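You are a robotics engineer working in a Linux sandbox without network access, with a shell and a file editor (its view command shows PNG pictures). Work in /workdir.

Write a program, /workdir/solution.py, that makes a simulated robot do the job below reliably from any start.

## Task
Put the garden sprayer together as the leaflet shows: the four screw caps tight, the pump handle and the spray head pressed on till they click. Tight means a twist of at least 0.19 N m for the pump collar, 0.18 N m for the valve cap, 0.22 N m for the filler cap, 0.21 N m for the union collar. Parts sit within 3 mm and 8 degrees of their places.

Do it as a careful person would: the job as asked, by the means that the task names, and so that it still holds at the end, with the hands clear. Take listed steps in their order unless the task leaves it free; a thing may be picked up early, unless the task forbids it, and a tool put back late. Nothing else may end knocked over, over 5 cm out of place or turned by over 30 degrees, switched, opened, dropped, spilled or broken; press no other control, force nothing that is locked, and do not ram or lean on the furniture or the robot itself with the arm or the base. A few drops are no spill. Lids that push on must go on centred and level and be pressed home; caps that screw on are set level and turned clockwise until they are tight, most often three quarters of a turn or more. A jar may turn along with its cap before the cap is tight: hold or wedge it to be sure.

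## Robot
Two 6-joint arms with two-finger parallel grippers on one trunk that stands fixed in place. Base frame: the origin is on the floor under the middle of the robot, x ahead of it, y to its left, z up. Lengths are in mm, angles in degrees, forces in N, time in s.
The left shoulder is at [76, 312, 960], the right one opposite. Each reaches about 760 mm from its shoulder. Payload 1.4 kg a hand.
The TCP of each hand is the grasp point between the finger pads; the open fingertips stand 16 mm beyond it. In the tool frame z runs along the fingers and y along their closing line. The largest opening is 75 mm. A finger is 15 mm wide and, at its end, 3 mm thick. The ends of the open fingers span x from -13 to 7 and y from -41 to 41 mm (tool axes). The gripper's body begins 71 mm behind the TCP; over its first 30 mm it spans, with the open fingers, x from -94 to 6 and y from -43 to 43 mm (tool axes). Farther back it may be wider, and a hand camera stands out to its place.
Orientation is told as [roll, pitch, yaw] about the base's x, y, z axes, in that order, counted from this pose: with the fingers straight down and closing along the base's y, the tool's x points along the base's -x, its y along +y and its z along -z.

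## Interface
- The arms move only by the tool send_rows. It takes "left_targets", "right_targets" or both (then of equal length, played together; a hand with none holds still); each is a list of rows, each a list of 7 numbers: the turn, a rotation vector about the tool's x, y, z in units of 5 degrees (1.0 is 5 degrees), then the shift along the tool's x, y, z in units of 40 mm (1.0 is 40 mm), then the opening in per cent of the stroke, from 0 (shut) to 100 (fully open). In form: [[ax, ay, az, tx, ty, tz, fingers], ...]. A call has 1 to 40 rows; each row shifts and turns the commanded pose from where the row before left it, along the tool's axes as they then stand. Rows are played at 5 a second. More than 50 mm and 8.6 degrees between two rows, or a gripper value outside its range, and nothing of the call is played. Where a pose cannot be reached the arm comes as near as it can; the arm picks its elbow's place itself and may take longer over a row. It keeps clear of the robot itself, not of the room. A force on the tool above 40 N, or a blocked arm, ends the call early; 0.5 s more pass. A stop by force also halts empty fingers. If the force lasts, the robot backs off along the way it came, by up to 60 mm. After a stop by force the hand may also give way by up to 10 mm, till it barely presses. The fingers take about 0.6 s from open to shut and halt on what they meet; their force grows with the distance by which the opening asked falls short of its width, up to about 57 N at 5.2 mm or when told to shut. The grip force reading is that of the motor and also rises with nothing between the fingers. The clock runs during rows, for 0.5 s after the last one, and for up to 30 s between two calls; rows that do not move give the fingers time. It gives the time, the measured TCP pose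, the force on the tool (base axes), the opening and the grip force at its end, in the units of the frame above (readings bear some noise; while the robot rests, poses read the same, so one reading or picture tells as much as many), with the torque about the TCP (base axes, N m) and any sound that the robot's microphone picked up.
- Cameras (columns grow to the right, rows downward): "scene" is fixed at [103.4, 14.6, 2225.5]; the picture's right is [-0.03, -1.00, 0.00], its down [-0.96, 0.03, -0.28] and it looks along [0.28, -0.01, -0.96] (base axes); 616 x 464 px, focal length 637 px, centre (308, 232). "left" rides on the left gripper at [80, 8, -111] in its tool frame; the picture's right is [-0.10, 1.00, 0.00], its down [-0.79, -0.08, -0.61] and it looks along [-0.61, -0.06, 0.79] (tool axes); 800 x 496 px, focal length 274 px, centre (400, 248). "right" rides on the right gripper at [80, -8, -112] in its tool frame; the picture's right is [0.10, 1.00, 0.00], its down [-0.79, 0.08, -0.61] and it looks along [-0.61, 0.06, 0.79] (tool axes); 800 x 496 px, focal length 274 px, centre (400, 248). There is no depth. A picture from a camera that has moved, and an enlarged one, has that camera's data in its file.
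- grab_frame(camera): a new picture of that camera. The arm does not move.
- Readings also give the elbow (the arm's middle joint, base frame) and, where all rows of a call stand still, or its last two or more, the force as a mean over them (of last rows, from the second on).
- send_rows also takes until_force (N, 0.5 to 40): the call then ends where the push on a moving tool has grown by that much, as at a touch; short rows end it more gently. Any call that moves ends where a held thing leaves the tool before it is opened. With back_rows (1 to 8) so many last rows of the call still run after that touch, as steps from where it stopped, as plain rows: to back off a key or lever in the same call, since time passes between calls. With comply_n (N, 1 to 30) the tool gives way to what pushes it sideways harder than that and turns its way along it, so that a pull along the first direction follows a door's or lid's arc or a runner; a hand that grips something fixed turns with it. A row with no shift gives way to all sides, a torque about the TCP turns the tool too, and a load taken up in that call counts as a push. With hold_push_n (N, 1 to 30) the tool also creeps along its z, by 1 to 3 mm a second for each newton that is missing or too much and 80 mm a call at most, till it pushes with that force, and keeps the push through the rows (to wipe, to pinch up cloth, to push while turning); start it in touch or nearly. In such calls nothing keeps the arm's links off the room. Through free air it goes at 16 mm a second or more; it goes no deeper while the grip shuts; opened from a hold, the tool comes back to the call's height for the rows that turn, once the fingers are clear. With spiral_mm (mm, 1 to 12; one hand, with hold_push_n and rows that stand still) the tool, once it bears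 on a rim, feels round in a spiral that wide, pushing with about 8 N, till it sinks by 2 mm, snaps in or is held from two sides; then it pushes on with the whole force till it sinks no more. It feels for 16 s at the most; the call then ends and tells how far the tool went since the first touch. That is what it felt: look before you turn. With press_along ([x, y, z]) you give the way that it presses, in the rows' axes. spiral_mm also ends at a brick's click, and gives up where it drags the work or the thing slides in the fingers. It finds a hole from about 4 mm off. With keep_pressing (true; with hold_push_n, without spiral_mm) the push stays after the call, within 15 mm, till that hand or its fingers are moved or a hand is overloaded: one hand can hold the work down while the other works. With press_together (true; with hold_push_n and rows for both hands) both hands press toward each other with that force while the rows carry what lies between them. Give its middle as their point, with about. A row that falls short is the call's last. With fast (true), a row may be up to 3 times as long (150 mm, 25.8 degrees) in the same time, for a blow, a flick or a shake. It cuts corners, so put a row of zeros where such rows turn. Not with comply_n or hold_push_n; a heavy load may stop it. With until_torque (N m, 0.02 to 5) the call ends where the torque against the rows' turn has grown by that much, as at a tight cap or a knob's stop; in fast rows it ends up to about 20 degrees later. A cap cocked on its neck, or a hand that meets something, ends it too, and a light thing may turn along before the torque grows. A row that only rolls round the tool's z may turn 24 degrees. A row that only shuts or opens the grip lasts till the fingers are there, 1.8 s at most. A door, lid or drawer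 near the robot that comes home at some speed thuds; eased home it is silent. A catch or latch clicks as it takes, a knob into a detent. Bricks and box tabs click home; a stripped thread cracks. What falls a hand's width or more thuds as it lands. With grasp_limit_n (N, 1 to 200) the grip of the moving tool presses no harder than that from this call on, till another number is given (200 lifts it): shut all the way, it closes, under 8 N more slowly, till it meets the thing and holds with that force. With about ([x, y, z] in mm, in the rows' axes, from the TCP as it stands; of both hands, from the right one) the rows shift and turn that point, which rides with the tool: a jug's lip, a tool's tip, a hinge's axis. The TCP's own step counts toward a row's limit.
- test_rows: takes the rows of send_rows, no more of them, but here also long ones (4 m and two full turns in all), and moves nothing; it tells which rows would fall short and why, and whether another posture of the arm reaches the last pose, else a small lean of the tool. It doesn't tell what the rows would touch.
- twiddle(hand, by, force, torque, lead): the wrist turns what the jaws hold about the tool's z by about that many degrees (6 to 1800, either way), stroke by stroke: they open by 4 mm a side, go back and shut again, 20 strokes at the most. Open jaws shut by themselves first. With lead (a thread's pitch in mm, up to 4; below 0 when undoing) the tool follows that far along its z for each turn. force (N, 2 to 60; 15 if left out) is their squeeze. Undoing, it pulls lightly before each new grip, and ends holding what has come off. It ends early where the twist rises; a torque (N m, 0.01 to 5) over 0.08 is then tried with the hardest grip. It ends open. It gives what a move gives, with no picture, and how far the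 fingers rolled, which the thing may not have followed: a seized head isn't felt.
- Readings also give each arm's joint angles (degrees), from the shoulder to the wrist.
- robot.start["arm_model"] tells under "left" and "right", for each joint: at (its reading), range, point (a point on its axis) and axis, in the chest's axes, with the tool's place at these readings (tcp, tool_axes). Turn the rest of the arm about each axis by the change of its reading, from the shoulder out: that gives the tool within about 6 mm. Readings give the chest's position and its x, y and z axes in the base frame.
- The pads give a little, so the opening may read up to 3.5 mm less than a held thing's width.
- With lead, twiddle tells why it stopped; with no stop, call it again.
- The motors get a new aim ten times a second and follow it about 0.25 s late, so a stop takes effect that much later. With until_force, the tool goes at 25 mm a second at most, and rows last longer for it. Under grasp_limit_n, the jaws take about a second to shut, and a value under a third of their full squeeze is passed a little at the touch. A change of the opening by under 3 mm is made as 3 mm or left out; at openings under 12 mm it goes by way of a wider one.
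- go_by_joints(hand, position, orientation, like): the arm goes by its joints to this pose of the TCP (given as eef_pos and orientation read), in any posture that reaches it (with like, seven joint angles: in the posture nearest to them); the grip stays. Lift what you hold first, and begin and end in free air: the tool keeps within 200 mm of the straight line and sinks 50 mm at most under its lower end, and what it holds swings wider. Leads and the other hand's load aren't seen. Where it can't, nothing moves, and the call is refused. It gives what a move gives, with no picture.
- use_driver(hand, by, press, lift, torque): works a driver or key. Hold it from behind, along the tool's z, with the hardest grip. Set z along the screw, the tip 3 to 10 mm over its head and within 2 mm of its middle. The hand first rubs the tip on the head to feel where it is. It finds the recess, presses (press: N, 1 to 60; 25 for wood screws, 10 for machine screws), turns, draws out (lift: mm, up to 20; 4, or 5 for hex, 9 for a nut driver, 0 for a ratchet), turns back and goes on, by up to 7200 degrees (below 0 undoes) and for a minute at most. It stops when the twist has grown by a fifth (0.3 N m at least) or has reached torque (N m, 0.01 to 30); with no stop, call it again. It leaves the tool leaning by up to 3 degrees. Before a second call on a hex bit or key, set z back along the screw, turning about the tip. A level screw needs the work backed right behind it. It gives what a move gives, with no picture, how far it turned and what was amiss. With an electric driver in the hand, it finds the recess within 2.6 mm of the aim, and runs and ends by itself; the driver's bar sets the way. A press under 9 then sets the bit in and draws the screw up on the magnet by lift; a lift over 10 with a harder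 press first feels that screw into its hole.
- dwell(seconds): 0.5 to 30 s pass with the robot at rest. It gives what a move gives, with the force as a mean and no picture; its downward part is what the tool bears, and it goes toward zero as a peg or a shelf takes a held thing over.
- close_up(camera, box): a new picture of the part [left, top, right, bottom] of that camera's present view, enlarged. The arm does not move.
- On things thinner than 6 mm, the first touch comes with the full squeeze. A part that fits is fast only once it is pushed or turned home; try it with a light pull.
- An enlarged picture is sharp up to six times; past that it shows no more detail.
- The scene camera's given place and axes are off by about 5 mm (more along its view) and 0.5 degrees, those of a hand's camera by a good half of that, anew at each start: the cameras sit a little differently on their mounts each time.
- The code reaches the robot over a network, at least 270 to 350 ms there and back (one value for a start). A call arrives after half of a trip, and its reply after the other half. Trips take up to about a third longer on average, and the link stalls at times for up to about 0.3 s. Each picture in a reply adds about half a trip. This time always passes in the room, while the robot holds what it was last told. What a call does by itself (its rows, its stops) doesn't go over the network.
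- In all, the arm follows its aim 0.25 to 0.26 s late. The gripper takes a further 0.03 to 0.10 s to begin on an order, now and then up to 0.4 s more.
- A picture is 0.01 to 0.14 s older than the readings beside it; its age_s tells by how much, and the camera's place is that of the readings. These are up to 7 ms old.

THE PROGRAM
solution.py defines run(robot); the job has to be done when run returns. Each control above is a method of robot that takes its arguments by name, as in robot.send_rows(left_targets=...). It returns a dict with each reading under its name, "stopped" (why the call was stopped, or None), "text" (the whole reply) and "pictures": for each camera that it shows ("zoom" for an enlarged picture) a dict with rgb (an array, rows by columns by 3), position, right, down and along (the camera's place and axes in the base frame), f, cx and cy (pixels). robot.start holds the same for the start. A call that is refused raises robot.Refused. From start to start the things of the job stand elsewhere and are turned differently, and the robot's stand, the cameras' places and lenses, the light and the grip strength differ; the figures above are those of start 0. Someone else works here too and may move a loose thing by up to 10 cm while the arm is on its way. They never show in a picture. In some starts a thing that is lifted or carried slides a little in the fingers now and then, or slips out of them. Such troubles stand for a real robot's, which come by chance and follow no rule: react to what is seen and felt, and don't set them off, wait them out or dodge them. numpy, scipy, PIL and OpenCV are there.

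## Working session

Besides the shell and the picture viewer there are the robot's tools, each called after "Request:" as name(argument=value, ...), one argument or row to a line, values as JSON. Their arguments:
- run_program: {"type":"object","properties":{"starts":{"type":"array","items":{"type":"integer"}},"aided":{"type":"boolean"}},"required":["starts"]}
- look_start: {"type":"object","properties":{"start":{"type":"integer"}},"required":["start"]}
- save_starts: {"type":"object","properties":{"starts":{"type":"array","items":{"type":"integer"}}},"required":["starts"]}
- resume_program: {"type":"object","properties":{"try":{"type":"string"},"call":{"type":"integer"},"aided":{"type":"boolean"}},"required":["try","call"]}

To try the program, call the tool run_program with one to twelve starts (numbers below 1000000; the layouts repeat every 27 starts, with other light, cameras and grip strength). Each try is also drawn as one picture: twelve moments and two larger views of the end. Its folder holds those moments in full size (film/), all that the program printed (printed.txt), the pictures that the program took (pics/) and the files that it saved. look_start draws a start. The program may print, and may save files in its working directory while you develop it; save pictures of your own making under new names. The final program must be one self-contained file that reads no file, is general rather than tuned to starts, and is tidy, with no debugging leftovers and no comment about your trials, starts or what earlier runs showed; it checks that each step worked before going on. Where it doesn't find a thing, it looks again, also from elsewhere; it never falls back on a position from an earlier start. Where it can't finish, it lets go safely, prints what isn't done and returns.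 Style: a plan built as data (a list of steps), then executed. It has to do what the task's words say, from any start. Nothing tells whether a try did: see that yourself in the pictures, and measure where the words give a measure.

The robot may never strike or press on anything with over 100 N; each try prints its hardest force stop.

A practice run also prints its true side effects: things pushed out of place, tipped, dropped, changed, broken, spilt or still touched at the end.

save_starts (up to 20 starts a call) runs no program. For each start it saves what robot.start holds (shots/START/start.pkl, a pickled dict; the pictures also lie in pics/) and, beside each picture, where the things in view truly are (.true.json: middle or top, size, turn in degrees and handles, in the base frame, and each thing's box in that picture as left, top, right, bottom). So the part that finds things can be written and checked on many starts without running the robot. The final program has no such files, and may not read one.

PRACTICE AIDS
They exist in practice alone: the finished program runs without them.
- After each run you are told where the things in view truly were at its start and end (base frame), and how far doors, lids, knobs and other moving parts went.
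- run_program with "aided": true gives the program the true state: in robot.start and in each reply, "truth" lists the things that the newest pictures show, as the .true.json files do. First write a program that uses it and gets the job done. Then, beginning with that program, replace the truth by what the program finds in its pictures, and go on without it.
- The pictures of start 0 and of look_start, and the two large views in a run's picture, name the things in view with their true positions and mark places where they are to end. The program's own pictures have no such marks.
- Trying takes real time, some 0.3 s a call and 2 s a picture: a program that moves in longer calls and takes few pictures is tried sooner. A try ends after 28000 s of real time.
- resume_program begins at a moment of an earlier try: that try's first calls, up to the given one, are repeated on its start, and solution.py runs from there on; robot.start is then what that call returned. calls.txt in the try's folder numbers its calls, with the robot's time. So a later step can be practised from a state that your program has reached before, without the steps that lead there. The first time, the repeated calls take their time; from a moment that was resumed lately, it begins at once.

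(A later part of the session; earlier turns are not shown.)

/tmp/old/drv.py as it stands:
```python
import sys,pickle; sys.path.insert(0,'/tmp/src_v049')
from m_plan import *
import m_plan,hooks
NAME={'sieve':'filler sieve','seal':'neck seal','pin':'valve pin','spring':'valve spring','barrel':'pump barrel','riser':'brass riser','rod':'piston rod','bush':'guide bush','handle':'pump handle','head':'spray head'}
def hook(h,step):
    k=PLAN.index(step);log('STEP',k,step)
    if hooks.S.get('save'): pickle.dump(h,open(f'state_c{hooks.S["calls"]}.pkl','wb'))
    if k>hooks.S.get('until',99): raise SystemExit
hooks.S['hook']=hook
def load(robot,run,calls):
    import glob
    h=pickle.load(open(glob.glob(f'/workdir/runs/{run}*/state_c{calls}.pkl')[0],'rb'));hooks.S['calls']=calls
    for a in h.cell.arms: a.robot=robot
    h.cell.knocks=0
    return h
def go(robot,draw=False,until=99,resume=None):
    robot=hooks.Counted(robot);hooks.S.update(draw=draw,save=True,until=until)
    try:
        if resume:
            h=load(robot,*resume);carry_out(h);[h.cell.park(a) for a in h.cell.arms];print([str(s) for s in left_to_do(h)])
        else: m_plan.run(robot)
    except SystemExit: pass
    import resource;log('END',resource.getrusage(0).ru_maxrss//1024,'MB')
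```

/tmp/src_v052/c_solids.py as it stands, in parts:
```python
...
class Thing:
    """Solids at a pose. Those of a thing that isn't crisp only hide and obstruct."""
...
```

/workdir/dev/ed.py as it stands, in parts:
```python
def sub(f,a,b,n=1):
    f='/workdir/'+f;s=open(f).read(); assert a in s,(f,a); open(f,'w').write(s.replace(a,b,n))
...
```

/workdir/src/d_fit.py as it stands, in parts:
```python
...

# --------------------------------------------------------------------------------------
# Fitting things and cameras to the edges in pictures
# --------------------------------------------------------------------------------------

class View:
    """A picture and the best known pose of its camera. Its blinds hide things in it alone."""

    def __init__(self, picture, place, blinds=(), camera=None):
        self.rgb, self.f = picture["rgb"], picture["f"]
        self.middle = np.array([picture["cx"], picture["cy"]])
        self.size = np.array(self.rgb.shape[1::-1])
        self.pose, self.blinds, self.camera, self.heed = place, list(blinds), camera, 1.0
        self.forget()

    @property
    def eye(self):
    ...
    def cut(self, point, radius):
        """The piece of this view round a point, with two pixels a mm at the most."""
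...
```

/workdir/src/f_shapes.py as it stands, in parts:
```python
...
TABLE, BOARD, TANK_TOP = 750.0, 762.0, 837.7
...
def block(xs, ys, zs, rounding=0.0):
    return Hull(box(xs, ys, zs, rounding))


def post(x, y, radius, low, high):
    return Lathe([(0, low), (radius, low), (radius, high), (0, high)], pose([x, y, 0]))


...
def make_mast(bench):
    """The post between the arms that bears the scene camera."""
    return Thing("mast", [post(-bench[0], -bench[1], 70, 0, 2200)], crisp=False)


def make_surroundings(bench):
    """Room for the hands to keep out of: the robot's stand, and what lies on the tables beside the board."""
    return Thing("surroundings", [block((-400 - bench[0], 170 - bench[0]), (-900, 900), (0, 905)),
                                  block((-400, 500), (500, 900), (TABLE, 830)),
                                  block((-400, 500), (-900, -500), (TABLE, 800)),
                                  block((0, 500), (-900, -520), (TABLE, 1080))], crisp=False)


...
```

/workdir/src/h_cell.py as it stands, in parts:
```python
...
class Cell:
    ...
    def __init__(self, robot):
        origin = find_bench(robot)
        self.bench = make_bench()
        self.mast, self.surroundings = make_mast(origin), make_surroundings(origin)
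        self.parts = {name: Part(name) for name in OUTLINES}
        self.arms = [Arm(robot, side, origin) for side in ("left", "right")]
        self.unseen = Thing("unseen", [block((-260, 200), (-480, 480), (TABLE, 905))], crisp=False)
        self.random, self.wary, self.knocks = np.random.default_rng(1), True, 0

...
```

```bash
cd /workdir/dev; cat > /tmp/e5.py <<'E'
from ed import *
cut('src/f_shapes.py','def make_surroundings(bench):','''

# ------''','''def make_surroundings(bench, shoulders):
    """Room for the hands to keep out of: the robot's stand and shoulders, and what lies on the tables beside the board."""
    stand = [block((-400 - bench[0], 170 - bench[0]), (-900, 900), (0, 905))]
    stand += [post(x - bench[0], y - bench[1], 55, 0, z + 50) for x, y, z in shoulders]
    beside = [block((-400, 500), (500, 900), (TABLE, 830)), block((-400, 500), (-900, -500), (TABLE, 800)),
              block((0, 500), (-900, -520), (TABLE, 1080))]
    return Thing("surroundings", stand + beside, crisp=False)
''')
sub('src/h_cell.py','''        self.mast, self.surroundings = make_mast(origin), make_surroundings(origin)
''','')
sub('src/h_cell.py','''        self.unseen = Thing(''','''        self.mast = make_mast(origin)
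        self.surroundings = make_surroundings(origin, [arm.chain.base for arm in self.arms])
        self.unseen = Thing(''')
sub('src/d_fit.py','''    """A picture and the best known pose of its camera. Its blinds hide things in it alone."""
''','''    """A picture and the best known pose of its camera. Its blinds hide things in it alone."""
    camera = None  #D
''')
E
PYTHONPATH=. python /tmp/e5.py; sed -n '/^def make_mast/,/^# ---/p' ../src/f_shapes.py; grep -n "def fresh" -A12 f5.py; (python f9.py 0 > /tmp/f9a.txt 2>&1 & python f9.py 1 > /tmp/f9b.txt 2>&1; wait); cat /tmp/f9a.txt /tmp/f9b.txt | grep -o LOST | wc -l; cat /tmp/f9a.txt /tmp/f9b.txt | grep -E ':d[0-9]|Error' | cut -c1-200 | head
```

```text
def make_mast(bench):
    """The post between the arms that bears the scene camera."""
    return Thing("mast", [post(-bench[0], -bench[1], 70, 0, 2200)], crisp=False)


def make_surroundings(bench, shoulders):
    """Room for the hands to keep out of: the robot's stand and shoulders, and what lies on the tables beside the board."""
    stand = [block((-400 - bench[0], 170 - bench[0]), (-900, 900), (0, 905))]
    stand += [post(x - bench[0], y - bench[1], 55, 0, z + 50) for x, y, z in shoulders]
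    beside = [block((-400, 500), (500, 900), (TABLE, 830)), block((-400, 500), (-900, -500), (TABLE, 800)),
              block((0, 500), (-900, -520), (TABLE, 1080))]
    return Thing("surroundings", stand + beside, crisp=False)


# --------------------------------------------------------------------------------------
9:def fresh(D):
10-    c=D['finder'].cell;c.parts={n:Part(n) for n in OUTLINES};c.bench=make_bench()
11-    for st in PLAN:
12-        if isinstance(st,Insert): c.parts[st.part].home=pose(on_neck(st.neck,st.seat))
13-    F=Finder(c);sv=Survey(F.ground,c.things())
14-    for v in D['survey'].views: v.forget();v.heed=1.0;sv.add(v)
15-    return c,F,sv
16-if __name__=='__main__':
17-    os.chdir('/tmp')
18-    ims=[]
19-    for s in map(int,sys.argv[1].split(',')):
20-        D=data(s);c,F,sv=fresh(D);p=c.parts['seal'];g=F.ground
21-        ce=tp(D,'seal')[0]
91
```

```bash
cd /workdir; cp dev/solution_drv.py solution.py; cat solution.py; rm -rf runs/*/pics runs/053_*/flip*.pkl; cp -r src /tmp/src_v059
```

```text
import sys; sys.path.insert(0,'/workdir/dev')
from drv import go
def run(robot): go(robot,draw=True)
```

Request:
run_program(
  starts=[216,217,218,219,220,221,222,223,224,225],
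)

```text
start 216: the program ran to its end; ended at 2394 s after 1091 calls; force stops 0; side effects: none; picture: runs/059_start216/film.png
truly, at the start (base frame, mm): neck seal middle [575.0, 109.0, 768.0], turned 79.0 degrees; pump barrel middle [739.0, 223.0, 808.0], turned 123.0 degrees; piston rod middle [660.0, 162.0, 832.0], turned -90.0 degrees; guide bush middle [502.0, 232.0, 770.0], turned 33.0 degrees; valve pin middle [418.0, 203.0, 786.0], turned 91.0 degrees; valve spring middle [450.0, 159.0, 772.0], turned 0.0 degrees; filler sieve middle [485.0, -95.0, 783.0], turned -20.0 degrees; dip tube middle [660.0, -223.0, 811.0], turned -90.0 degrees; brass riser middle [482.0, -204.0, 793.0], turned 161.0 degrees; pump collar middle [588.0, 219.0, 783.0], turned 137.0 degrees; pump handle middle [416.0, 310.0, 768.0], turned -24.0 degrees; valve cap middle [497.0, 161.0, 775.0], turned 3.0 degrees; filler cap middle [390.0, -270.0, 774.0], turned 97.0 degrees; union collar middle [396.0, -9.0, 778.0], turned 110.0 degrees; spray head middle [574.0, -357.0, 768.0], turned 132.0 degrees; green tube middle [481.0, -634.0, 754.0]
truly, at the end (base frame, mm): piston rod middle [603.0, -32.0, 854.0], turned -112.0 degrees; guide bush middle [603.0, -33.0, 873.0], turned -6.0 degrees; valve pin middle [644.0, 44.0, 864.0], turned 81.0 degrees; brass riser middle [603.0, -109.0, 889.0], turned 169.0 degrees; pump collar middle [602.0, -33.0, 865.0], turned 119.0 degrees; pump handle middle [603.0, -32.0, 923.0], turned -157.0 degrees; valve cap middle [644.0, 43.0, 857.0], turned -20.0 degrees; filler cap middle [572.0, 43.0, 854.0], turned 110.0 degrees; union collar middle [603.0, -109.0, 860.0], turned 77.0 degrees; spray head middle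 [602.0, -134.0, 923.0], turned -91.0 degrees; green tube middle [481.0, -634.0, 754.0]; green plug middle [588.0, -604.0, 756.0], turned -90.0 degrees; green plug middle [588.0, -664.0, 756.0], turned -90.0 degrees; red tea towel middle [721.0, 574.0, 782.0], its own corners [[674.0, 704.0, 751.0], [703.0, 545.0, 751.0], [769.0, 522.0, 757.0], [738.0, 640.0, 815.0]], 14% lying open
The sprayer is put together.

start 217: the program ran to its end; ended at 2311 s after 1037 calls; force stops 0; side effects: none; picture: runs/059_start217/film.png
truly, at the start (base frame, mm): neck seal middle [385.0, 146.0, 768.0], turned -55.0 degrees; pump barrel middle [391.0, 236.0, 808.0], turned -132.0 degrees; piston rod middle [560.0, 112.0, 832.0], turned -90.0 degrees; guide bush middle [302.0, 177.0, 770.0], turned -165.0 degrees; valve pin middle [396.0, 27.0, 786.0], turned 38.0 degrees; valve spring middle [505.0, 235.0, 772.0], turned 137.0 degrees; filler sieve middle [505.0, -301.0, 783.0], turned -11.0 degrees; dip tube middle [560.0, -273.0, 811.0], turned -90.0 degrees; brass riser middle [642.0, -378.0, 793.0], turned -169.0 degrees; pump collar middle [475.0, 182.0, 783.0], turned -90.0 degrees; pump handle middle [628.0, 178.0, 777.0], turned -149.0 degrees; valve cap middle [301.0, 27.0, 775.0], turned -166.0 degrees; filler cap middle [291.0, -227.0, 774.0], turned 26.0 degrees; union collar middle [287.0, -156.0, 778.0], turned -159.0 degrees; spray head middle [404.0, -268.0, 773.0], turned 92.0 degrees; green tube middle [382.0, -684.0, 754.0]
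truly, at the end (base frame, mm): piston rod middle [501.0, -83.0, 854.0], turned -112.0 degrees; guide bush middle [501.0, -83.0, 873.0], turned 171.0 degrees; valve pin middle [542.0, -7.0, 864.0], turned 53.0 degrees; brass riser middle [500.0, -159.0, 889.0], turned -155.0 degrees; pump collar middle [500.0, -83.0, 865.0], turned -113.0 degrees; pump handle middle [501.0, -83.0, 923.0], turned -175.0 degrees; valve cap middle [542.0, -7.0, 857.0], turned -166.0 degrees; filler cap middle [470.0, -7.0, 854.0], turned -2.0 degrees; union collar middle [500.0, -159.0, 860.0], turned 144.0 degrees; spray head middle [500.0, -184.0, 923.0], turned -91.0 degrees; red tea towel middle [621.0, 524.0, 782.0], its own corners [[574.0, 654.0, 751.0], [603.0, 495.0, 751.0], [669.0, 471.0, 757.0], [638.0, 590.0, 815.0]], 14% lying open; green plug middle [488.0, -654.0, 756.0], turned -90.0 degrees; green tube middle [382.0, -684.0, 754.0]; sprayer tank middle [500.0, -83.0, 809.0], turned -90.0 degrees; green plug middle [488.0, -714.0, 756.0], turned -90.0 degrees; garden sprayer board middle [545.0, -83.0, 773.0], turned -90.0 degrees
The sprayer is put together.

start 218: the program ran to its end; ended at 2527 s after 1165 calls; force stops 0; side effects: none; picture: runs/059_start218/film.png
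truly, at the start (base frame, mm): neck seal middle [390.0, 118.0, 768.0], turned -114.0 degrees; pump barrel middle [722.0, 182.0, 808.0], turned -117.0 degrees; piston rod middle [660.0, 62.0, 832.0], turned -90.0 degrees; guide bush middle [519.0, 36.0, 770.0], turned 161.0 degrees; valve pin middle [448.0, 127.0, 786.0], turned -22.0 degrees; valve spring middle [408.0, 25.0, 772.0], turned 131.0 degrees; filler sieve middle [409.0, -188.0, 783.0], turned 19.0 degrees; dip tube middle [660.0, -323.0, 811.0], turned -90.0 degrees; brass riser middle [480.0, -118.0, 793.0], turned -87.0 degrees; pump collar middle [575.0, 132.0, 783.0], turned -90.0 degrees; pump handle middle [477.0, 184.0, 777.0], turned 94.0 degrees; valve cap middle [464.0, 35.0, 775.0], turned 100.0 degrees; filler cap middle [467.0, -249.0, 774.0], turned 2.0 degrees; union collar middle [497.0, -348.0, 778.0], turned 42.0 degrees; spray head middle [396.0, -311.0, 773.0], turned 68.0 degrees; green tube middle [482.0, -734.0, 754.0]
truly, at the end (base frame, mm): piston rod middle [601.0, -131.0, 854.0], turned -112.0 degrees; guide bush middle [602.0, -131.0, 873.0], turned 158.0 degrees; valve pin middle [643.0, -56.0, 864.0], turned -22.0 degrees; brass riser middle [602.0, -208.0, 889.0], turned -99.0 degrees; pump collar middle [601.0, -132.0, 865.0], turned -99.0 degrees; pump handle middle [601.0, -131.0, 923.0], turned 83.0 degrees; valve cap middle [643.0, -56.0, 857.0], turned 76.0 degrees; filler cap middle [571.0, -56.0, 854.0], turned 9.0 degrees; union collar middle [601.0, -208.0, 860.0], turned 41.0 degrees; spray head middle [602.0, -233.0, 923.0], turned -89.0 degrees; sprayer tank middle [601.0, -132.0, 809.0], turned -90.0 degrees; red tea towel middle [721.0, 474.0,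 782.0], its own corners [[674.0, 604.0, 751.0], [703.0, 445.0, 751.0], [769.0, 422.0, 757.0], [738.0, 540.0, 815.0]], 14% lying open; green tube middle [482.0, -734.0, 754.0]; garden sprayer board middle [646.0, -133.0, 773.0], turned -90.0 degrees; green plug middle [588.0, -704.0, 756.0], turned -90.0 degrees
fit the valve cap: the valve cap isn't where it was
The sprayer is put together.

start 219: the program ran to its end; ended at 2330 s after 1020 calls; force stops 0; side effects: none; picture: runs/059_start219/film.png
truly, at the start (base frame, mm): neck seal middle [365.0, 197.0, 768.0], turned -90.0 degrees; pump barrel middle [300.0, 188.0, 808.0], turned 47.0 degrees; piston rod middle [510.0, 212.0, 832.0], turned -90.0 degrees; guide bush middle [450.0, 161.0, 770.0], turned -146.0 degrees; valve pin middle [362.0, 300.0, 786.0], turned -44.0 degrees; valve spring middle [281.0, 285.0, 772.0], turned 100.0 degrees; filler sieve middle [259.0, -26.0, 783.0], turned -127.0 degrees; dip tube middle [510.0, -173.0, 811.0], turned -90.0 degrees; brass riser middle [392.0, -125.0, 793.0], turned 52.0 degrees; pump collar middle [440.0, 314.0, 783.0], turned -94.0 degrees; pump handle middle [334.0, 70.0, 777.0], turned 38.0 degrees; valve cap middle [247.0, 62.0, 775.0], turned -150.0 degrees; filler cap middle [266.0, -234.0, 774.0], turned -43.0 degrees; union collar middle [502.0, -285.0, 778.0], turned 83.0 degrees; spray head middle [372.0, -279.0, 773.0], turned 106.0 degrees; sprayer tank middle [450.0, 17.0, 809.0], turned -90.0 degrees
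truly, at the end (base frame, mm): piston rod middle [449.0, 17.0, 854.0], turned -114.0 degrees; guide bush middle [449.0, 17.0, 873.0], turned -114.0 degrees; valve pin middle [493.0, 92.0, 864.0], turned -76.0 degrees; brass riser middle [449.0, -59.0, 889.0], turned 52.0 degrees; pump collar middle [450.0, 16.0, 865.0], turned -128.0 degrees; pump handle middle [449.0, 17.0, 923.0], turned 36.0 degrees; valve cap middle [492.0, 92.0, 857.0], turned -121.0 degrees; filler cap middle [420.0, 93.0, 854.0], turned -90.0 degrees; union collar middle [450.0, -60.0, 860.0], turned 90.0 degrees; spray head middle [449.0, -85.0, 923.0], turned -90.0 degrees; green plug middle [437.0, -554.0, 756.0], turned -90.0 degrees; green tube middle [331.0, -584.0, 754.0]; green plug middle [437.0, -614.0, 756.0], turned -90.0 degrees; red plug middle [437.0, -680.0, 756.0], turned -90.0 degrees; red tea towel middle [571.0, 624.0, 782.0], its own corners [[524.0, 754.0, 751.0], [554.0, 595.0, 751.0], [619.0, 571.0, 757.0], [588.0, 690.0, 815.0]], 14% lying open; red tube middle [331.0, -710.0, 754.0]
The sprayer is put together.

start 220: the program ran to its end; ended at 2328 s after 1064 calls; force stops 0; side effects: none; picture: runs/059_start220/film.png
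truly, at the start (base frame, mm): neck seal middle [434.0, 192.0, 766.0], turned 82.0 degrees; pump barrel middle [544.0, 30.0, 808.0], turned 101.0 degrees; piston rod middle [610.0, 62.0, 832.0], turned -90.0 degrees; guide bush middle [367.0, -79.0, 770.0], turned -63.0 degrees; valve pin middle [367.0, -29.0, 786.0], turned -15.0 degrees; valve spring middle [392.0, 13.0, 772.0], turned 10.0 degrees; filler sieve middle [374.0, -238.0, 783.0], turned -114.0 degrees; dip tube middle [610.0, -323.0, 811.0], turned -90.0 degrees; brass riser middle [555.0, -284.0, 793.0], turned -98.0 degrees; pump collar middle [525.0, 132.0, 783.0], turned -90.0 degrees; pump handle middle [359.0, 72.0, 777.0], turned -54.0 degrees; valve cap middle [350.0, 136.0, 775.0], turned 92.0 degrees; filler cap middle [348.0, -296.0, 774.0], turned 91.0 degrees; union collar middle [436.0, -294.0, 778.0], turned 75.0 degrees; spray head middle [465.0, -451.0, 770.0], turned 111.0 degrees; sprayer tank middle [550.0, -133.0, 809.0], turned -90.0 degrees
truly, at the end (base frame, mm): piston rod middle [551.0, -132.0, 854.0], turned -112.0 degrees; guide bush middle [551.0, -132.0, 873.0], turned -85.0 degrees; valve pin middle [593.0, -58.0, 864.0], turned -32.0 degrees; brass riser middle [551.0, -209.0, 889.0], turned -90.0 degrees; pump collar middle [550.0, -133.0, 865.0], turned -110.0 degrees; pump handle middle [551.0, -132.0, 923.0], turned -72.0 degrees; valve cap middle [593.0, -58.0, 857.0], turned 53.0 degrees; filler cap middle [521.0, -57.0, 854.0], turned 91.0 degrees; union collar middle [550.0, -209.0, 860.0], turned 72.0 degrees; spray head middle [550.0, -235.0, 923.0], turned -91.0 degrees; sprayer tank middle [550.0, -133.0, 809.0], turned -90.0 degrees; red tea towel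 middle [671.0, 474.0, 782.0], its own corners [[624.0, 604.0, 751.0], [654.0, 445.0, 751.0], [719.0, 421.0, 757.0], [688.0, 540.0, 815.0]], 14% lying open; garden sprayer board middle [595.0, -133.0, 773.0], turned -90.0 degrees; green tube middle [431.0, -734.0, 754.0]; green plug middle [537.0, -704.0, 756.0], turned -90.0 degrees
fit the seal: the seal isn't where it was
The sprayer is put together.

start 221: the program ran to its end; ended at 2589 s after 1168 calls; force stops 0; side effects: none; picture: runs/059_start221/film.png
truly, at the start (base frame, mm): neck seal middle [350.0, 226.0, 768.0], turned -20.0 degrees; pump barrel middle [618.0, 334.0, 769.0], turned 170.0 degrees; piston rod middle [610.0, 162.0, 832.0], turned -90.0 degrees; guide bush middle [688.0, 229.0, 770.0], turned 161.0 degrees; valve pin middle [376.0, 6.0, 786.0], turned 15.0 degrees; valve spring middle [397.0, 185.0, 772.0], turned 108.0 degrees; filler sieve middle [353.0, -112.0, 783.0], turned -104.0 degrees; dip tube middle [610.0, -223.0, 811.0], turned -90.0 degrees; brass riser middle [591.0, -406.0, 758.0], turned -174.0 degrees; pump collar middle [502.0, 136.0, 783.0], turned 14.0 degrees; pump handle middle [442.0, 263.0, 777.0], turned -130.0 degrees; valve cap middle [449.0, 35.0, 775.0], turned 176.0 degrees; filler cap middle [556.0, -247.0, 774.0], turned 32.0 degrees; union collar middle [409.0, -124.0, 778.0], turned -150.0 degrees; spray head middle [416.0, -290.0, 773.0], turned 141.0 degrees; green tube middle [431.0, -634.0, 754.0]
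truly, at the end (base frame, mm): piston rod middle [551.0, -32.0, 854.0], turned -104.0 degrees; guide bush middle [551.0, -32.0, 873.0], turned 134.0 degrees; valve pin middle [592.0, 43.0, 864.0], turned 32.0 degrees; brass riser middle [551.0, -109.0, 889.0], turned -87.0 degrees; pump collar middle [551.0, -33.0, 865.0], turned 9.0 degrees; pump handle middle [551.0, -32.0, 923.0], turned -163.0 degrees; valve cap middle [593.0, 43.0, 857.0], turned 159.0 degrees; filler cap middle [521.0, 43.0, 854.0], turned 51.0 degrees; union collar middle [551.0, -109.0, 860.0], turned -179.0 degrees; spray head middle [550.0, -134.0, 923.0], turned -91.0 degrees; green tube middle [431.0, -634.0, 754.0]; green plug middle [538.0, -604.0, 756.0], turned -90.0 degrees; green plug middle [538.0, -664.0, 756.0], turned -90.0 degrees; red tea towel middle [671.0, 574.0, 782.0], its own corners [[624.0, 704.0, 751.0], [653.0, 545.0, 751.0], [719.0, 521.0, 757.0], [688.0, 640.0, 815.0]], 14% lying open; sprayer tank middle [551.0, -33.0, 809.0], turned -90.0 degrees; red tube middle [432.0, -760.0, 754.0]
fit the valve cap: the valve cap isn't where it was
The sprayer is put together.

start 222: the program ran to its end; ended at 2273 s after 1030 calls; force stops 0; side effects: none; picture: runs/059_start222/film.png
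truly, at the start (base frame, mm): neck seal middle [374.0, 269.0, 768.0], turned -154.0 degrees; pump barrel middle [384.0, 197.0, 808.0], turned -100.0 degrees; piston rod middle [560.0, 212.0, 832.0], turned -90.0 degrees; guide bush middle [485.0, 197.0, 770.0], turned -90.0 degrees; valve pin middle [308.0, 272.0, 786.0], turned -36.0 degrees; valve spring middle [298.0, 181.0, 772.0], turned -72.0 degrees; filler sieve middle [377.0, -180.0, 783.0], turned -167.0 degrees; dip tube middle [560.0, -173.0, 811.0], turned -90.0 degrees; brass riser middle [586.0, -264.0, 793.0], turned 104.0 degrees; pump collar middle [478.0, 318.0, 783.0], turned 167.0 degrees; pump handle middle [654.0, 303.0, 777.0], turned -175.0 degrees; valve cap middle [295.0, 92.0, 775.0], turned 24.0 degrees; filler cap middle [295.0, -1.0, 774.0], turned -77.0 degrees; union collar middle [345.0, -242.0, 778.0], turned 170.0 degrees; spray head middle [466.0, -287.0, 773.0], turned 14.0 degrees; sprayer tank middle [500.0, 17.0, 809.0], turned -90.0 degrees
truly, at the end (base frame, mm): piston rod middle [500.0, 16.0, 854.0], turned -111.0 degrees; guide bush middle [500.0, 17.0, 873.0], turned -111.0 degrees; valve pin middle [543.0, 93.0, 864.0], turned -2.0 degrees; brass riser middle [500.0, -59.0, 889.0], turned 119.0 degrees; pump collar middle [500.0, 17.0, 865.0], turned 134.0 degrees; pump handle middle [500.0, 16.0, 923.0], turned 167.0 degrees; valve cap middle [543.0, 93.0, 857.0], turned 36.0 degrees; filler cap middle [471.0, 93.0, 854.0], turned -55.0 degrees; union collar middle [499.0, -59.0, 860.0], turned 152.0 degrees; spray head middle [499.0, -84.0, 923.0], turned -92.0 degrees; green tube middle [381.0, -584.0, 754.0]; green plug middle [488.0, -554.0, 756.0],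 turned -90.0 degrees; green plug middle [488.0, -614.0, 756.0], turned -90.0 degrees; red plug middle [488.0, -680.0, 756.0], turned -90.0 degrees; red tube middle [382.0, -710.0, 754.0]; red tea towel middle [621.0, 624.0, 782.0], its own corners [[574.0, 754.0, 751.0], [603.0, 595.0, 751.0], [669.0, 571.0, 757.0], [638.0, 690.0, 815.0]], 14% lying open
fit the spring: the fingers don't hold the spring
The sprayer is put together.

start 223: the program ran to its end; ended at 2386 s after 1101 calls; force stops 0; side effects: none; picture: runs/059_start223/film.png
truly, at the start (base frame, mm): neck seal middle [581.0, 122.0, 768.0], turned -79.0 degrees; pump barrel middle [612.0, 243.0, 808.0], turned 66.0 degrees; piston rod middle [660.0, 162.0, 832.0], turned -90.0 degrees; guide bush middle [420.0, 249.0, 770.0], turned -126.0 degrees; valve pin middle [568.0, 181.0, 786.0], turned 0.0 degrees; valve spring middle [404.0, 198.0, 772.0], turned -51.0 degrees; filler sieve middle [398.0, -256.0, 783.0], turned 109.0 degrees; dip tube middle [660.0, -223.0, 811.0], turned -90.0 degrees; brass riser middle [474.0, -301.0, 793.0], turned -3.0 degrees; pump collar middle [438.0, 12.0, 783.0], turned -132.0 degrees; pump handle middle [519.0, 245.0, 777.0], turned -157.0 degrees; valve cap middle [395.0, 92.0, 775.0], turned 168.0 degrees; filler cap middle [536.0, -294.0, 774.0], turned 23.0 degrees; union collar middle [609.0, -177.0, 778.0], turned 135.0 degrees; spray head middle [392.0, -176.0, 770.0], turned 1.0 degrees; green tube middle [481.0, -634.0, 754.0]
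truly, at the end (base frame, mm): piston rod middle [603.0, -33.0, 854.0], turned -110.0 degrees; guide bush middle [603.0, -33.0, 873.0], turned -149.0 degrees; valve pin middle [644.0, 43.0, 864.0], turned -3.0 degrees; brass riser middle [602.0, -109.0, 889.0], turned 17.0 degrees; pump collar middle [602.0, -33.0, 865.0], turned -138.0 degrees; pump handle middle [603.0, -33.0, 923.0], turned -153.0 degrees; valve cap middle [644.0, 43.0, 857.0], turned 163.0 degrees; filler cap middle [572.0, 43.0, 854.0], turned 39.0 degrees; union collar middle [602.0, -109.0, 860.0], turned 82.0 degrees; spray head middle [602.0, -134.0, 923.0], turned -90.0 degrees; green tube middle [481.0, -634.0, 754.0]; green plug middle [588.0, -604.0, 756.0], turned -90.0 degrees; green plug middle [588.0, -664.0, 756.0], turned -90.0 degrees
The sprayer is put together.

start 224: the program ran to its end; ended at 2127 s after 951 calls; force stops 0; side effects: none; picture: runs/059_start224/film.png
truly, at the start (base frame, mm): neck seal middle [392.0, 89.0, 768.0], turned -82.0 degrees; pump barrel middle [592.0, 181.0, 808.0], turned -158.0 degrees; piston rod middle [560.0, 62.0, 832.0], turned -90.0 degrees; guide bush middle [498.0, 13.0, 770.0], turned 127.0 degrees; valve pin middle [459.0, 72.0, 786.0], turned -175.0 degrees; valve spring middle [315.0, -43.0, 772.0], turned -70.0 degrees; filler sieve middle [307.0, -120.0, 783.0], turned -27.0 degrees; dip tube middle [560.0, -323.0, 811.0], turned -90.0 degrees; brass riser middle [592.0, -409.0, 793.0], turned 171.0 degrees; pump collar middle [473.0, 166.0, 783.0], turned 157.0 degrees; pump handle middle [326.0, 154.0, 777.0], turned 92.0 degrees; valve cap middle [299.0, 83.0, 775.0], turned 100.0 degrees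; filler cap middle [504.0, -388.0, 774.0], turned 90.0 degrees; union collar middle [458.0, -286.0, 778.0], turned -93.0 degrees; spray head middle [373.0, -377.0, 773.0], turned -142.0 degrees; sprayer tank middle [500.0, -133.0, 809.0], turned -90.0 degrees
truly, at the end (base frame, mm): piston rod middle [500.0, -133.0, 854.0], turned -110.0 degrees; guide bush middle [500.0, -133.0, 873.0], turned 139.0 degrees; valve pin middle [542.0, -57.0, 864.0], turned -169.0 degrees; brass riser middle [499.0, -209.0, 889.0], turned 175.0 degrees; pump collar middle [500.0, -133.0, 865.0], turned 130.0 degrees; pump handle middle [500.0, -133.0, 923.0], turned 68.0 degrees; valve cap middle [543.0, -57.0, 857.0], turned 51.0 degrees; filler cap middle [471.0, -56.0, 854.0], turned 111.0 degrees; union collar middle [500.0, -209.0, 860.0], turned -102.0 degrees; spray head middle [499.0, -234.0, 923.0], turned -91.0 degrees; sprayer tank middle [500.0, -133.0, 809.0], turned -91.0 degrees; red tea towel middle [621.0, 474.0, 782.0], its own corners [[574.0, 604.0, 751.0], [604.0, 445.0, 751.0], [669.0, 421.0, 757.0], [638.0, 540.0, 815.0]], 14% lying open; garden sprayer board middle [545.0, -133.0, 773.0], turned -90.0 degrees; green plug middle [487.0, -704.0, 756.0], turned -90.0 degrees; green tube middle [381.0, -734.0, 754.0]; leaflet middle [702.0, -133.0, 895.0], turned -90.0 degrees
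The sprayer is put together.

start 225: the program ran to its end; ended at 2421 s after 1058 calls; force stops 0; side effects: none; picture: runs/059_start225/film.png
truly, at the start (base frame, mm): neck seal middle [627.0, 180.0, 768.0], turned 177.0 degrees; pump barrel middle [313.0, 177.0, 808.0], turned -165.0 degrees; piston rod middle [560.0, 62.0, 832.0], turned -90.0 degrees; guide bush middle [450.0, 13.0, 770.0], turned -34.0 degrees; valve pin middle [321.0, -72.0, 786.0], turned -87.0 degrees; valve spring middle [496.0, 11.0, 772.0], turned -16.0 degrees; filler sieve middle [350.0, -169.0, 783.0], turned -22.0 degrees; dip tube middle [560.0, -323.0, 811.0], turned -90.0 degrees; brass riser middle [493.0, -416.0, 793.0], turned 1.0 degrees; pump collar middle [475.0, 132.0, 783.0], turned -90.0 degrees; pump handle middle [390.0, 132.0, 777.0], turned -90.0 degrees; valve cap middle [384.0, 21.0, 775.0], turned 105.0 degrees; filler cap middle [483.0, -283.0, 774.0], turned 23.0 degrees; union collar middle [346.0, -284.0, 778.0], turned 39.0 degrees; spray head middle [335.0, -391.0, 773.0], turned -39.0 degrees; green tube middle [381.0, -734.0, 754.0]
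truly, at the end (base frame, mm): piston rod middle [501.0, -134.0, 854.0], turned -113.0 degrees; guide bush middle [501.0, -135.0, 873.0], turned 13.0 degrees; valve pin middle [542.0, -58.0, 864.0], turned -100.0 degrees; brass riser middle [500.0, -210.0, 889.0], turned 14.0 degrees; pump collar middle [500.0, -134.0, 865.0], turned -101.0 degrees; pump handle middle [501.0, -134.0, 923.0], turned -87.0 degrees; valve cap middle [542.0, -58.0, 857.0], turned 83.0 degrees; filler cap middle [470.0, -58.0, 854.0], turned -22.0 degrees; union collar middle [500.0, -210.0, 860.0], turned 16.0 degrees; spray head middle [500.0, -235.0, 923.0], turned -91.0 degrees; sprayer tank middle [500.0, -134.0, 809.0], turned -90.0 degrees; red tea towel middle [621.0, 474.0, 782.0], its own corners [[574.0, 604.0, 751.0], [604.0, 445.0, 751.0], [669.0, 421.0, 757.0], [638.0, 540.0, 815.0]], 14% lying open; garden sprayer board middle [545.0, -133.0, 773.0], turned -90.0 degrees; green plug middle [487.0, -704.0, 756.0], turned -90.0 degrees; green tube middle [381.0, -734.0, 754.0]; leaflet middle [702.0, -133.0, 895.0], turned -90.0 degrees
fit the spring: the spring has slipped out of the fingers
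The sprayer is put together.
```

```bash
cd /workdir; rm -rf runs/*/pics; for s in $(seq 216 225); do f=runs/059_start$s/log.txt; echo "$s twists: $(awk '/ more /{t=$0; sub(/.*more /,"",t); split(t,a," "); last=a[2]} /STEP/{if(last!="") printf "%s ",last; last=""}' $f) snaps $(grep -ciE 'TEXT.*(snap|click)' $f) crack $(grep -ci crack $f) blocked $(grep -c 'blocked' $f) caught $(grep -c CAUGHT $f) reach $(grep -c 'out of reach, app' $f) lost $(grep -c 'AIM LOST' $f) thud $(grep -ci thud $f)"; done; cat dev/build.py src/head.txt; python dev/build.py; wc solution.py; awk 'length>120' solution.py | wc -l
```

```text
216 twists: 0.51 0.65 0.61 0.68  snaps 2 crack 0 blocked 0 caught 0 reach 0 lost 0 thud 0
217 twists: 0.79 0.65 1.09 0.5  snaps 2 crack 0 blocked 1 caught 0 reach 1 lost 0 thud 0
218 twists: 0.76 0.49 0.46 0.46  snaps 2 crack 0 blocked 0 caught 0 reach 0 lost 0 thud 0
219 twists: 0.73 0.77 0.49 0.61  snaps 2 crack 0 blocked 0 caught 0 reach 0 lost 0 thud 0
220 twists: 0.9 0.83 0.7 0.49  snaps 2 crack 0 blocked 0 caught 0 reach 0 lost 0 thud 0
221 twists: 0.52 0.45 0.73 0.53  snaps 2 crack 0 blocked 0 caught 0 reach 0 lost 0 thud 0
222 twists: 0.67 0.82 0.65 0.44  snaps 2 crack 0 blocked 0 caught 0 reach 0 lost 0 thud 0
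223 twists: 0.42 0.61 0.59 0.64  snaps 2 crack 0 blocked 1 caught 0 reach 0 lost 0 thud 0
224 twists: 0.43 0.7 0.82 0.52  snaps 2 crack 0 blocked 0 caught 0 reach 0 lost 0 thud 0
225 twists: 1.0 0.76 0.8 0.7  snaps 2 crack 0 blocked 1 caught 0 reach 0 lost 0 thud 0
"""Joins the modules in src into one file."""
import glob,re,sys
out=sys.argv[1] if len(sys.argv)>1 else '/workdir/solution.py'
head=open('/workdir/src/head.txt').read()
bodies=[]
for f in sorted(glob.glob('/workdir/src/[a-m]_*.py')):
    lines=[l for l in open(f).read().split('\n') if not l.rstrip().endswith('#D') and not re.match(r'(from \S+ import|import )',l)]
    bodies.append('\n'.join(lines).strip('\n'))
s=head+'\n'+'\n\n\n'.join(bodies)+'\n'
s=re.sub(r'\n{4,}','\n\n\n',s)
compile(s,out,'exec')
assert 'log(' not in s.replace('np.log(','') and 'draw(' not in s.replace('withdraw(','') and 'S[' not in re.sub(r'[A-Z_]S\[','',s)
open(out,'w').write(s);print(out,s.count('\n'),'lines')
"""Puts the garden sprayer together with two arms and their hand cameras.

The hands' cameras find the bench and the parts by fitting models of their edges to pictures.
One arm then carries out each step of PLAN (at the end of this file) while the other watches from
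the side. Each step is checked by sight, feel or sound, and is tried again if it has not worked.
"""

from collections import namedtuple
from functools import cached_property, lru_cache

import cv2
import numpy as np
from numpy.lib.stride_tricks import sliding_window_view
from scipy.spatial import ConvexHull
from scipy.spatial.distance import cdist
from scipy.spatial.transform import Rotation
/workdir/solution.py 3061 lines
  3061  18492 154503 solution.py
25
```

View /workdir/runs/059_start225/film.png

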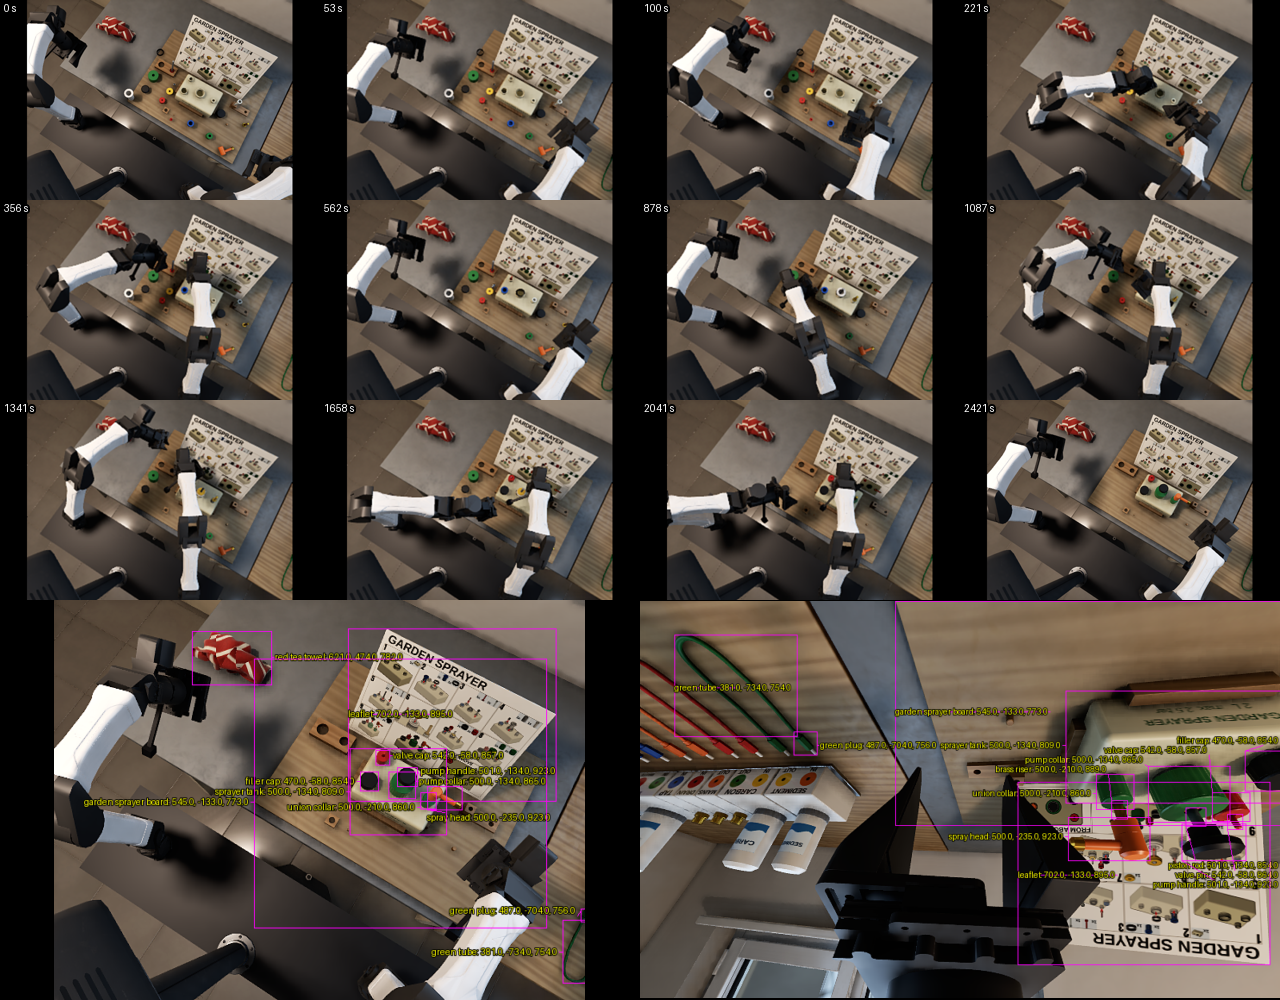

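```bash
cd /workdir && wc -l solution.py && ls src dev | head -100 && df -h /workdir | tail -1 && sed -n 1,140p solution.py
```

```text
3061 solution.py
dev:
L6.pkl
P13.pkl
P15.pkl
P9.pkl
__pycache__
build.py
col.py
drop.py
drv.py
ed.py
exp1.py
f1.py
f2.py
f3.py
f4.py
f5.py
f6.py
f7.py
f8.py
f9.py
fake.py
flex.py
flip.py
fr1.py
fr2.py
fr3.py
fr4.py
fr5.py
fr6.py
fr7.py
g1.py
g2.py
g3.py
g4.py
g5.py
g6.py
g7.py
lg.sh
mkspring.py
mon.sh
mos.py
p1.py
p2.py
pfit.py
pic.py
pl.py
rb.py
ref.png
sfm.py
showspring.py
solution_built1.py
solution_drv.py
sv.py
t1.py
t10.py
t11.py
t12.py
t13.py
t14.py
t15.py
t16.py
t17.py
t18.py
t2.py
t20.py
t3.py
t4.py
t5.py
t6.py
t7.py
t8.py
t9.py
tspring.py
viz.py

src:
__pycache__
a_geom.py
b_chain.py
c_solids.py
d_fit.py
e_calib.py
f_shapes.py
g_arm.py
h_cell.py
head.txt
hooks.py
i_find.py
j_grasp.py
k_skill.py
l_steps.py
m_plan.py
/dev/vda        252G   13G   69G  16% /
"""Puts the garden sprayer together with two arms and their hand cameras.

The hands' cameras find the bench and the parts by fitting models of their edges to pictures.
One arm then carries out each step of PLAN (at the end of this file) while the other watches from
the side. Each step is checked by sight, feel or sound, and is tried again if it has not worked.
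"""

from collections import namedtuple
from functools import cached_property, lru_cache

import cv2
import numpy as np
from numpy.lib.stride_tricks import sliding_window_view
from scipy.spatial import ConvexHull
from scipy.spatial.distance import cdist
from scipy.spatial.transform import Rotation

# --------------------------------------------------------------------------------------
# Geometry helpers. A pose is a 4 x 4 matrix; lengths are in mm.
# --------------------------------------------------------------------------------------

UP = np.array([0.0, 0.0, 1.0])
TOOL_DOWN = np.diag([-1.0, 1.0, -1.0])


def unit(v):
    v = np.asarray(v, float)
    return v / np.maximum(np.linalg.norm(v, axis=-1, keepdims=True), 1e-12)


def rot(vector):
    return Rotation.from_rotvec(np.asarray(vector, float)).as_matrix()


def rotvec(matrix):
    return Rotation.from_matrix(matrix).as_rotvec()


def pose(position=(0, 0, 0), rotation=None):
    T = np.eye(4)
    T[:3, 3] = position
    if rotation is not None:
        T[:3, :3] = rotation
    return T


def inv(T):
    return pose(-T[:3, :3].T @ T[:3, 3], T[:3, :3].T)


def apply(T, points):
    return np.asarray(points, float) @ T[:3, :3].T + T[:3, 3]


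def shifted(T, by):
    return pose(by) @ T


def turned(T, vector, about):
    R = rot(vector)
    return pose(about - R @ about, R) @ T


def angle_between(a, b):
    return float(np.degrees(np.arctan2(np.linalg.norm(np.cross(a, b)), np.dot(a, b))))


def swing(a, b):
    """The shortest turn, as a rotation vector, that takes direction a to b."""
    return unit(np.cross(a, b)) * np.radians(angle_between(a, b))


def wrap(degrees):
    return (degrees + 180.0) % 360.0 - 180.0


def axis_pose(origin, axis, side=None):
    """A pose whose z is the axis and whose x points toward side."""
    z = unit(axis)
    if side is None:
        side = np.array([1.0, 0, 0]) if abs(z[0]) < 0.9 else np.array([0, 1.0, 0])
    y = unit(np.cross(z, side))
    return pose(origin, np.column_stack([np.cross(y, z), y, z]))


def tool_axes(yaw, tilt):
    """Tool axes with a level closing line; the fingers lean by tilt toward the heading yaw."""
    yaw, tilt = np.broadcast_arrays(np.radians(yaw), np.radians(tilt))
    cy, sy, ct, st = np.cos(yaw), np.sin(yaw), np.cos(tilt), np.sin(tilt)
    x = np.stack([-ct * cy, -ct * sy, -st], -1)
    y = np.stack([-sy, cy, 0 * cy], -1)
    z = np.stack([st * cy, st * sy, -ct], -1)
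    return np.stack([x, y, z], -1)


def blend(A, B, share):
    turn = rotvec(B[:3, :3] @ A[:3, :3].T)
    return pose(A[:3, 3] + share * (B[:3, 3] - A[:3, 3]), rot(share * turn) @ A[:3, :3])


def gap(A, B):
    """Distance in mm and angle in degrees between two poses."""
    return (float(np.linalg.norm(A[:3, 3] - B[:3, 3])),
            float(np.degrees(np.linalg.norm(rotvec(A[:3, :3].T @ B[:3, :3])))))


# --------------------------------------------------------------------------------------
# Arm kinematics
# --------------------------------------------------------------------------------------


class Chain:
    """Closed-form kinematics of one arm, with its measures taken from the arm model.

    Its six angles are: heading, shoulder, elbow, wrist pitch, wrist yaw and roll, in degrees;
    with all of them zero the arm stands straight up.
    """

    JOINTS = [0, 1, 3, 4, 5, 6]

    def __init__(self, model, chest):
        points = np.array(model["point"])[self.JOINTS] + chest
        axes = np.array(model["axis"])[self.JOINTS]
        tool = pose(np.array(model["tcp"]) + chest, np.array(model["tool_axes"]).T)
        x, z = tool[:3, 0], tool[:3, 2]
        wrist = points[5] + z * np.dot(points[4] - points[5], z)
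        self.base = np.array([points[0, 0], points[0, 1], points[1, 2]])
        self.shoulder = np.linalg.norm(points[1] - self.base)
        self.upper = np.linalg.norm(points[2] - points[1])
        self.fore = np.linalg.norm(points[3] - points[2])
        self.neck = np.linalg.norm(wrist - points[3])
        self.hand = np.array([np.dot(tool[:3, 3] - wrist, x), 0, np.dot(tool[:3, 3] - wrist, z)])
        angles = self.solve(tool[None])[0][0]
        signs = np.sign(np.sum(self.frames(angles)[1] * axes, axis=1))
        span = np.array(model["range"])[self.JOINTS] - np.array(model["at"])[self.JOINTS, None]
        self.limits = np.sort(angles[:, None] + signs[:, None] * span, axis=1)

    def solve(self, tools):
        """Angles for an array of tool poses, and by how many mm the arm is short of stretched."""
        R, z = tools[:, :3, :3], tools[:, :3, 2]
```

```bash
cd /workdir && awk 'length>120 {print FILENAME": "FNR": "length}' src/*.py; grep -n -i -E "start [0-9]|trial|earlier run|debug|TODO|FIXME|truth|open\(|np\.save|imwrite|pickle|#D" solution.py | head -40; python -m pyflakes solution.py 2>&1 | head
```

```text
src/c_solids.py: 190: 125
src/f_shapes.py: 69: 123
src/f_shapes.py: 231: 126
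src/g_arm.py: 306: 122
src/g_arm.py: 317: 153
src/g_arm.py: 328: 122
src/h_cell.py: 199: 132
src/h_cell.py: 236: 126
src/h_cell.py: 256: 142
src/h_cell.py: 291: 121
src/h_cell.py: 310: 125
src/hooks.py: 7: 161
src/hooks.py: 15: 172
src/hooks.py: 29: 176
src/i_find.py: 74: 124
src/i_find.py: 117: 124
src/i_find.py: 147: 121
src/i_find.py: 256: 121
src/i_find.py: 349: 134
src/i_find.py: 368: 123
src/i_find.py: 413: 125
src/i_find.py: 427: 148
src/i_find.py: 440: 125
src/i_find.py: 444: 125
src/i_find.py: 455: 124
src/j_grasp.py: 122: 125
src/j_grasp.py: 150: 126
src/j_grasp.py: 226: 122
src/k_skill.py: 61: 166
src/k_skill.py: 203: 319
src/k_skill.py: 220: 160
src/l_steps.py: 65: 127
src/l_steps.py: 213: 121
src/l_steps.py: 292: 125
python3.13: No module named pyflakes
```

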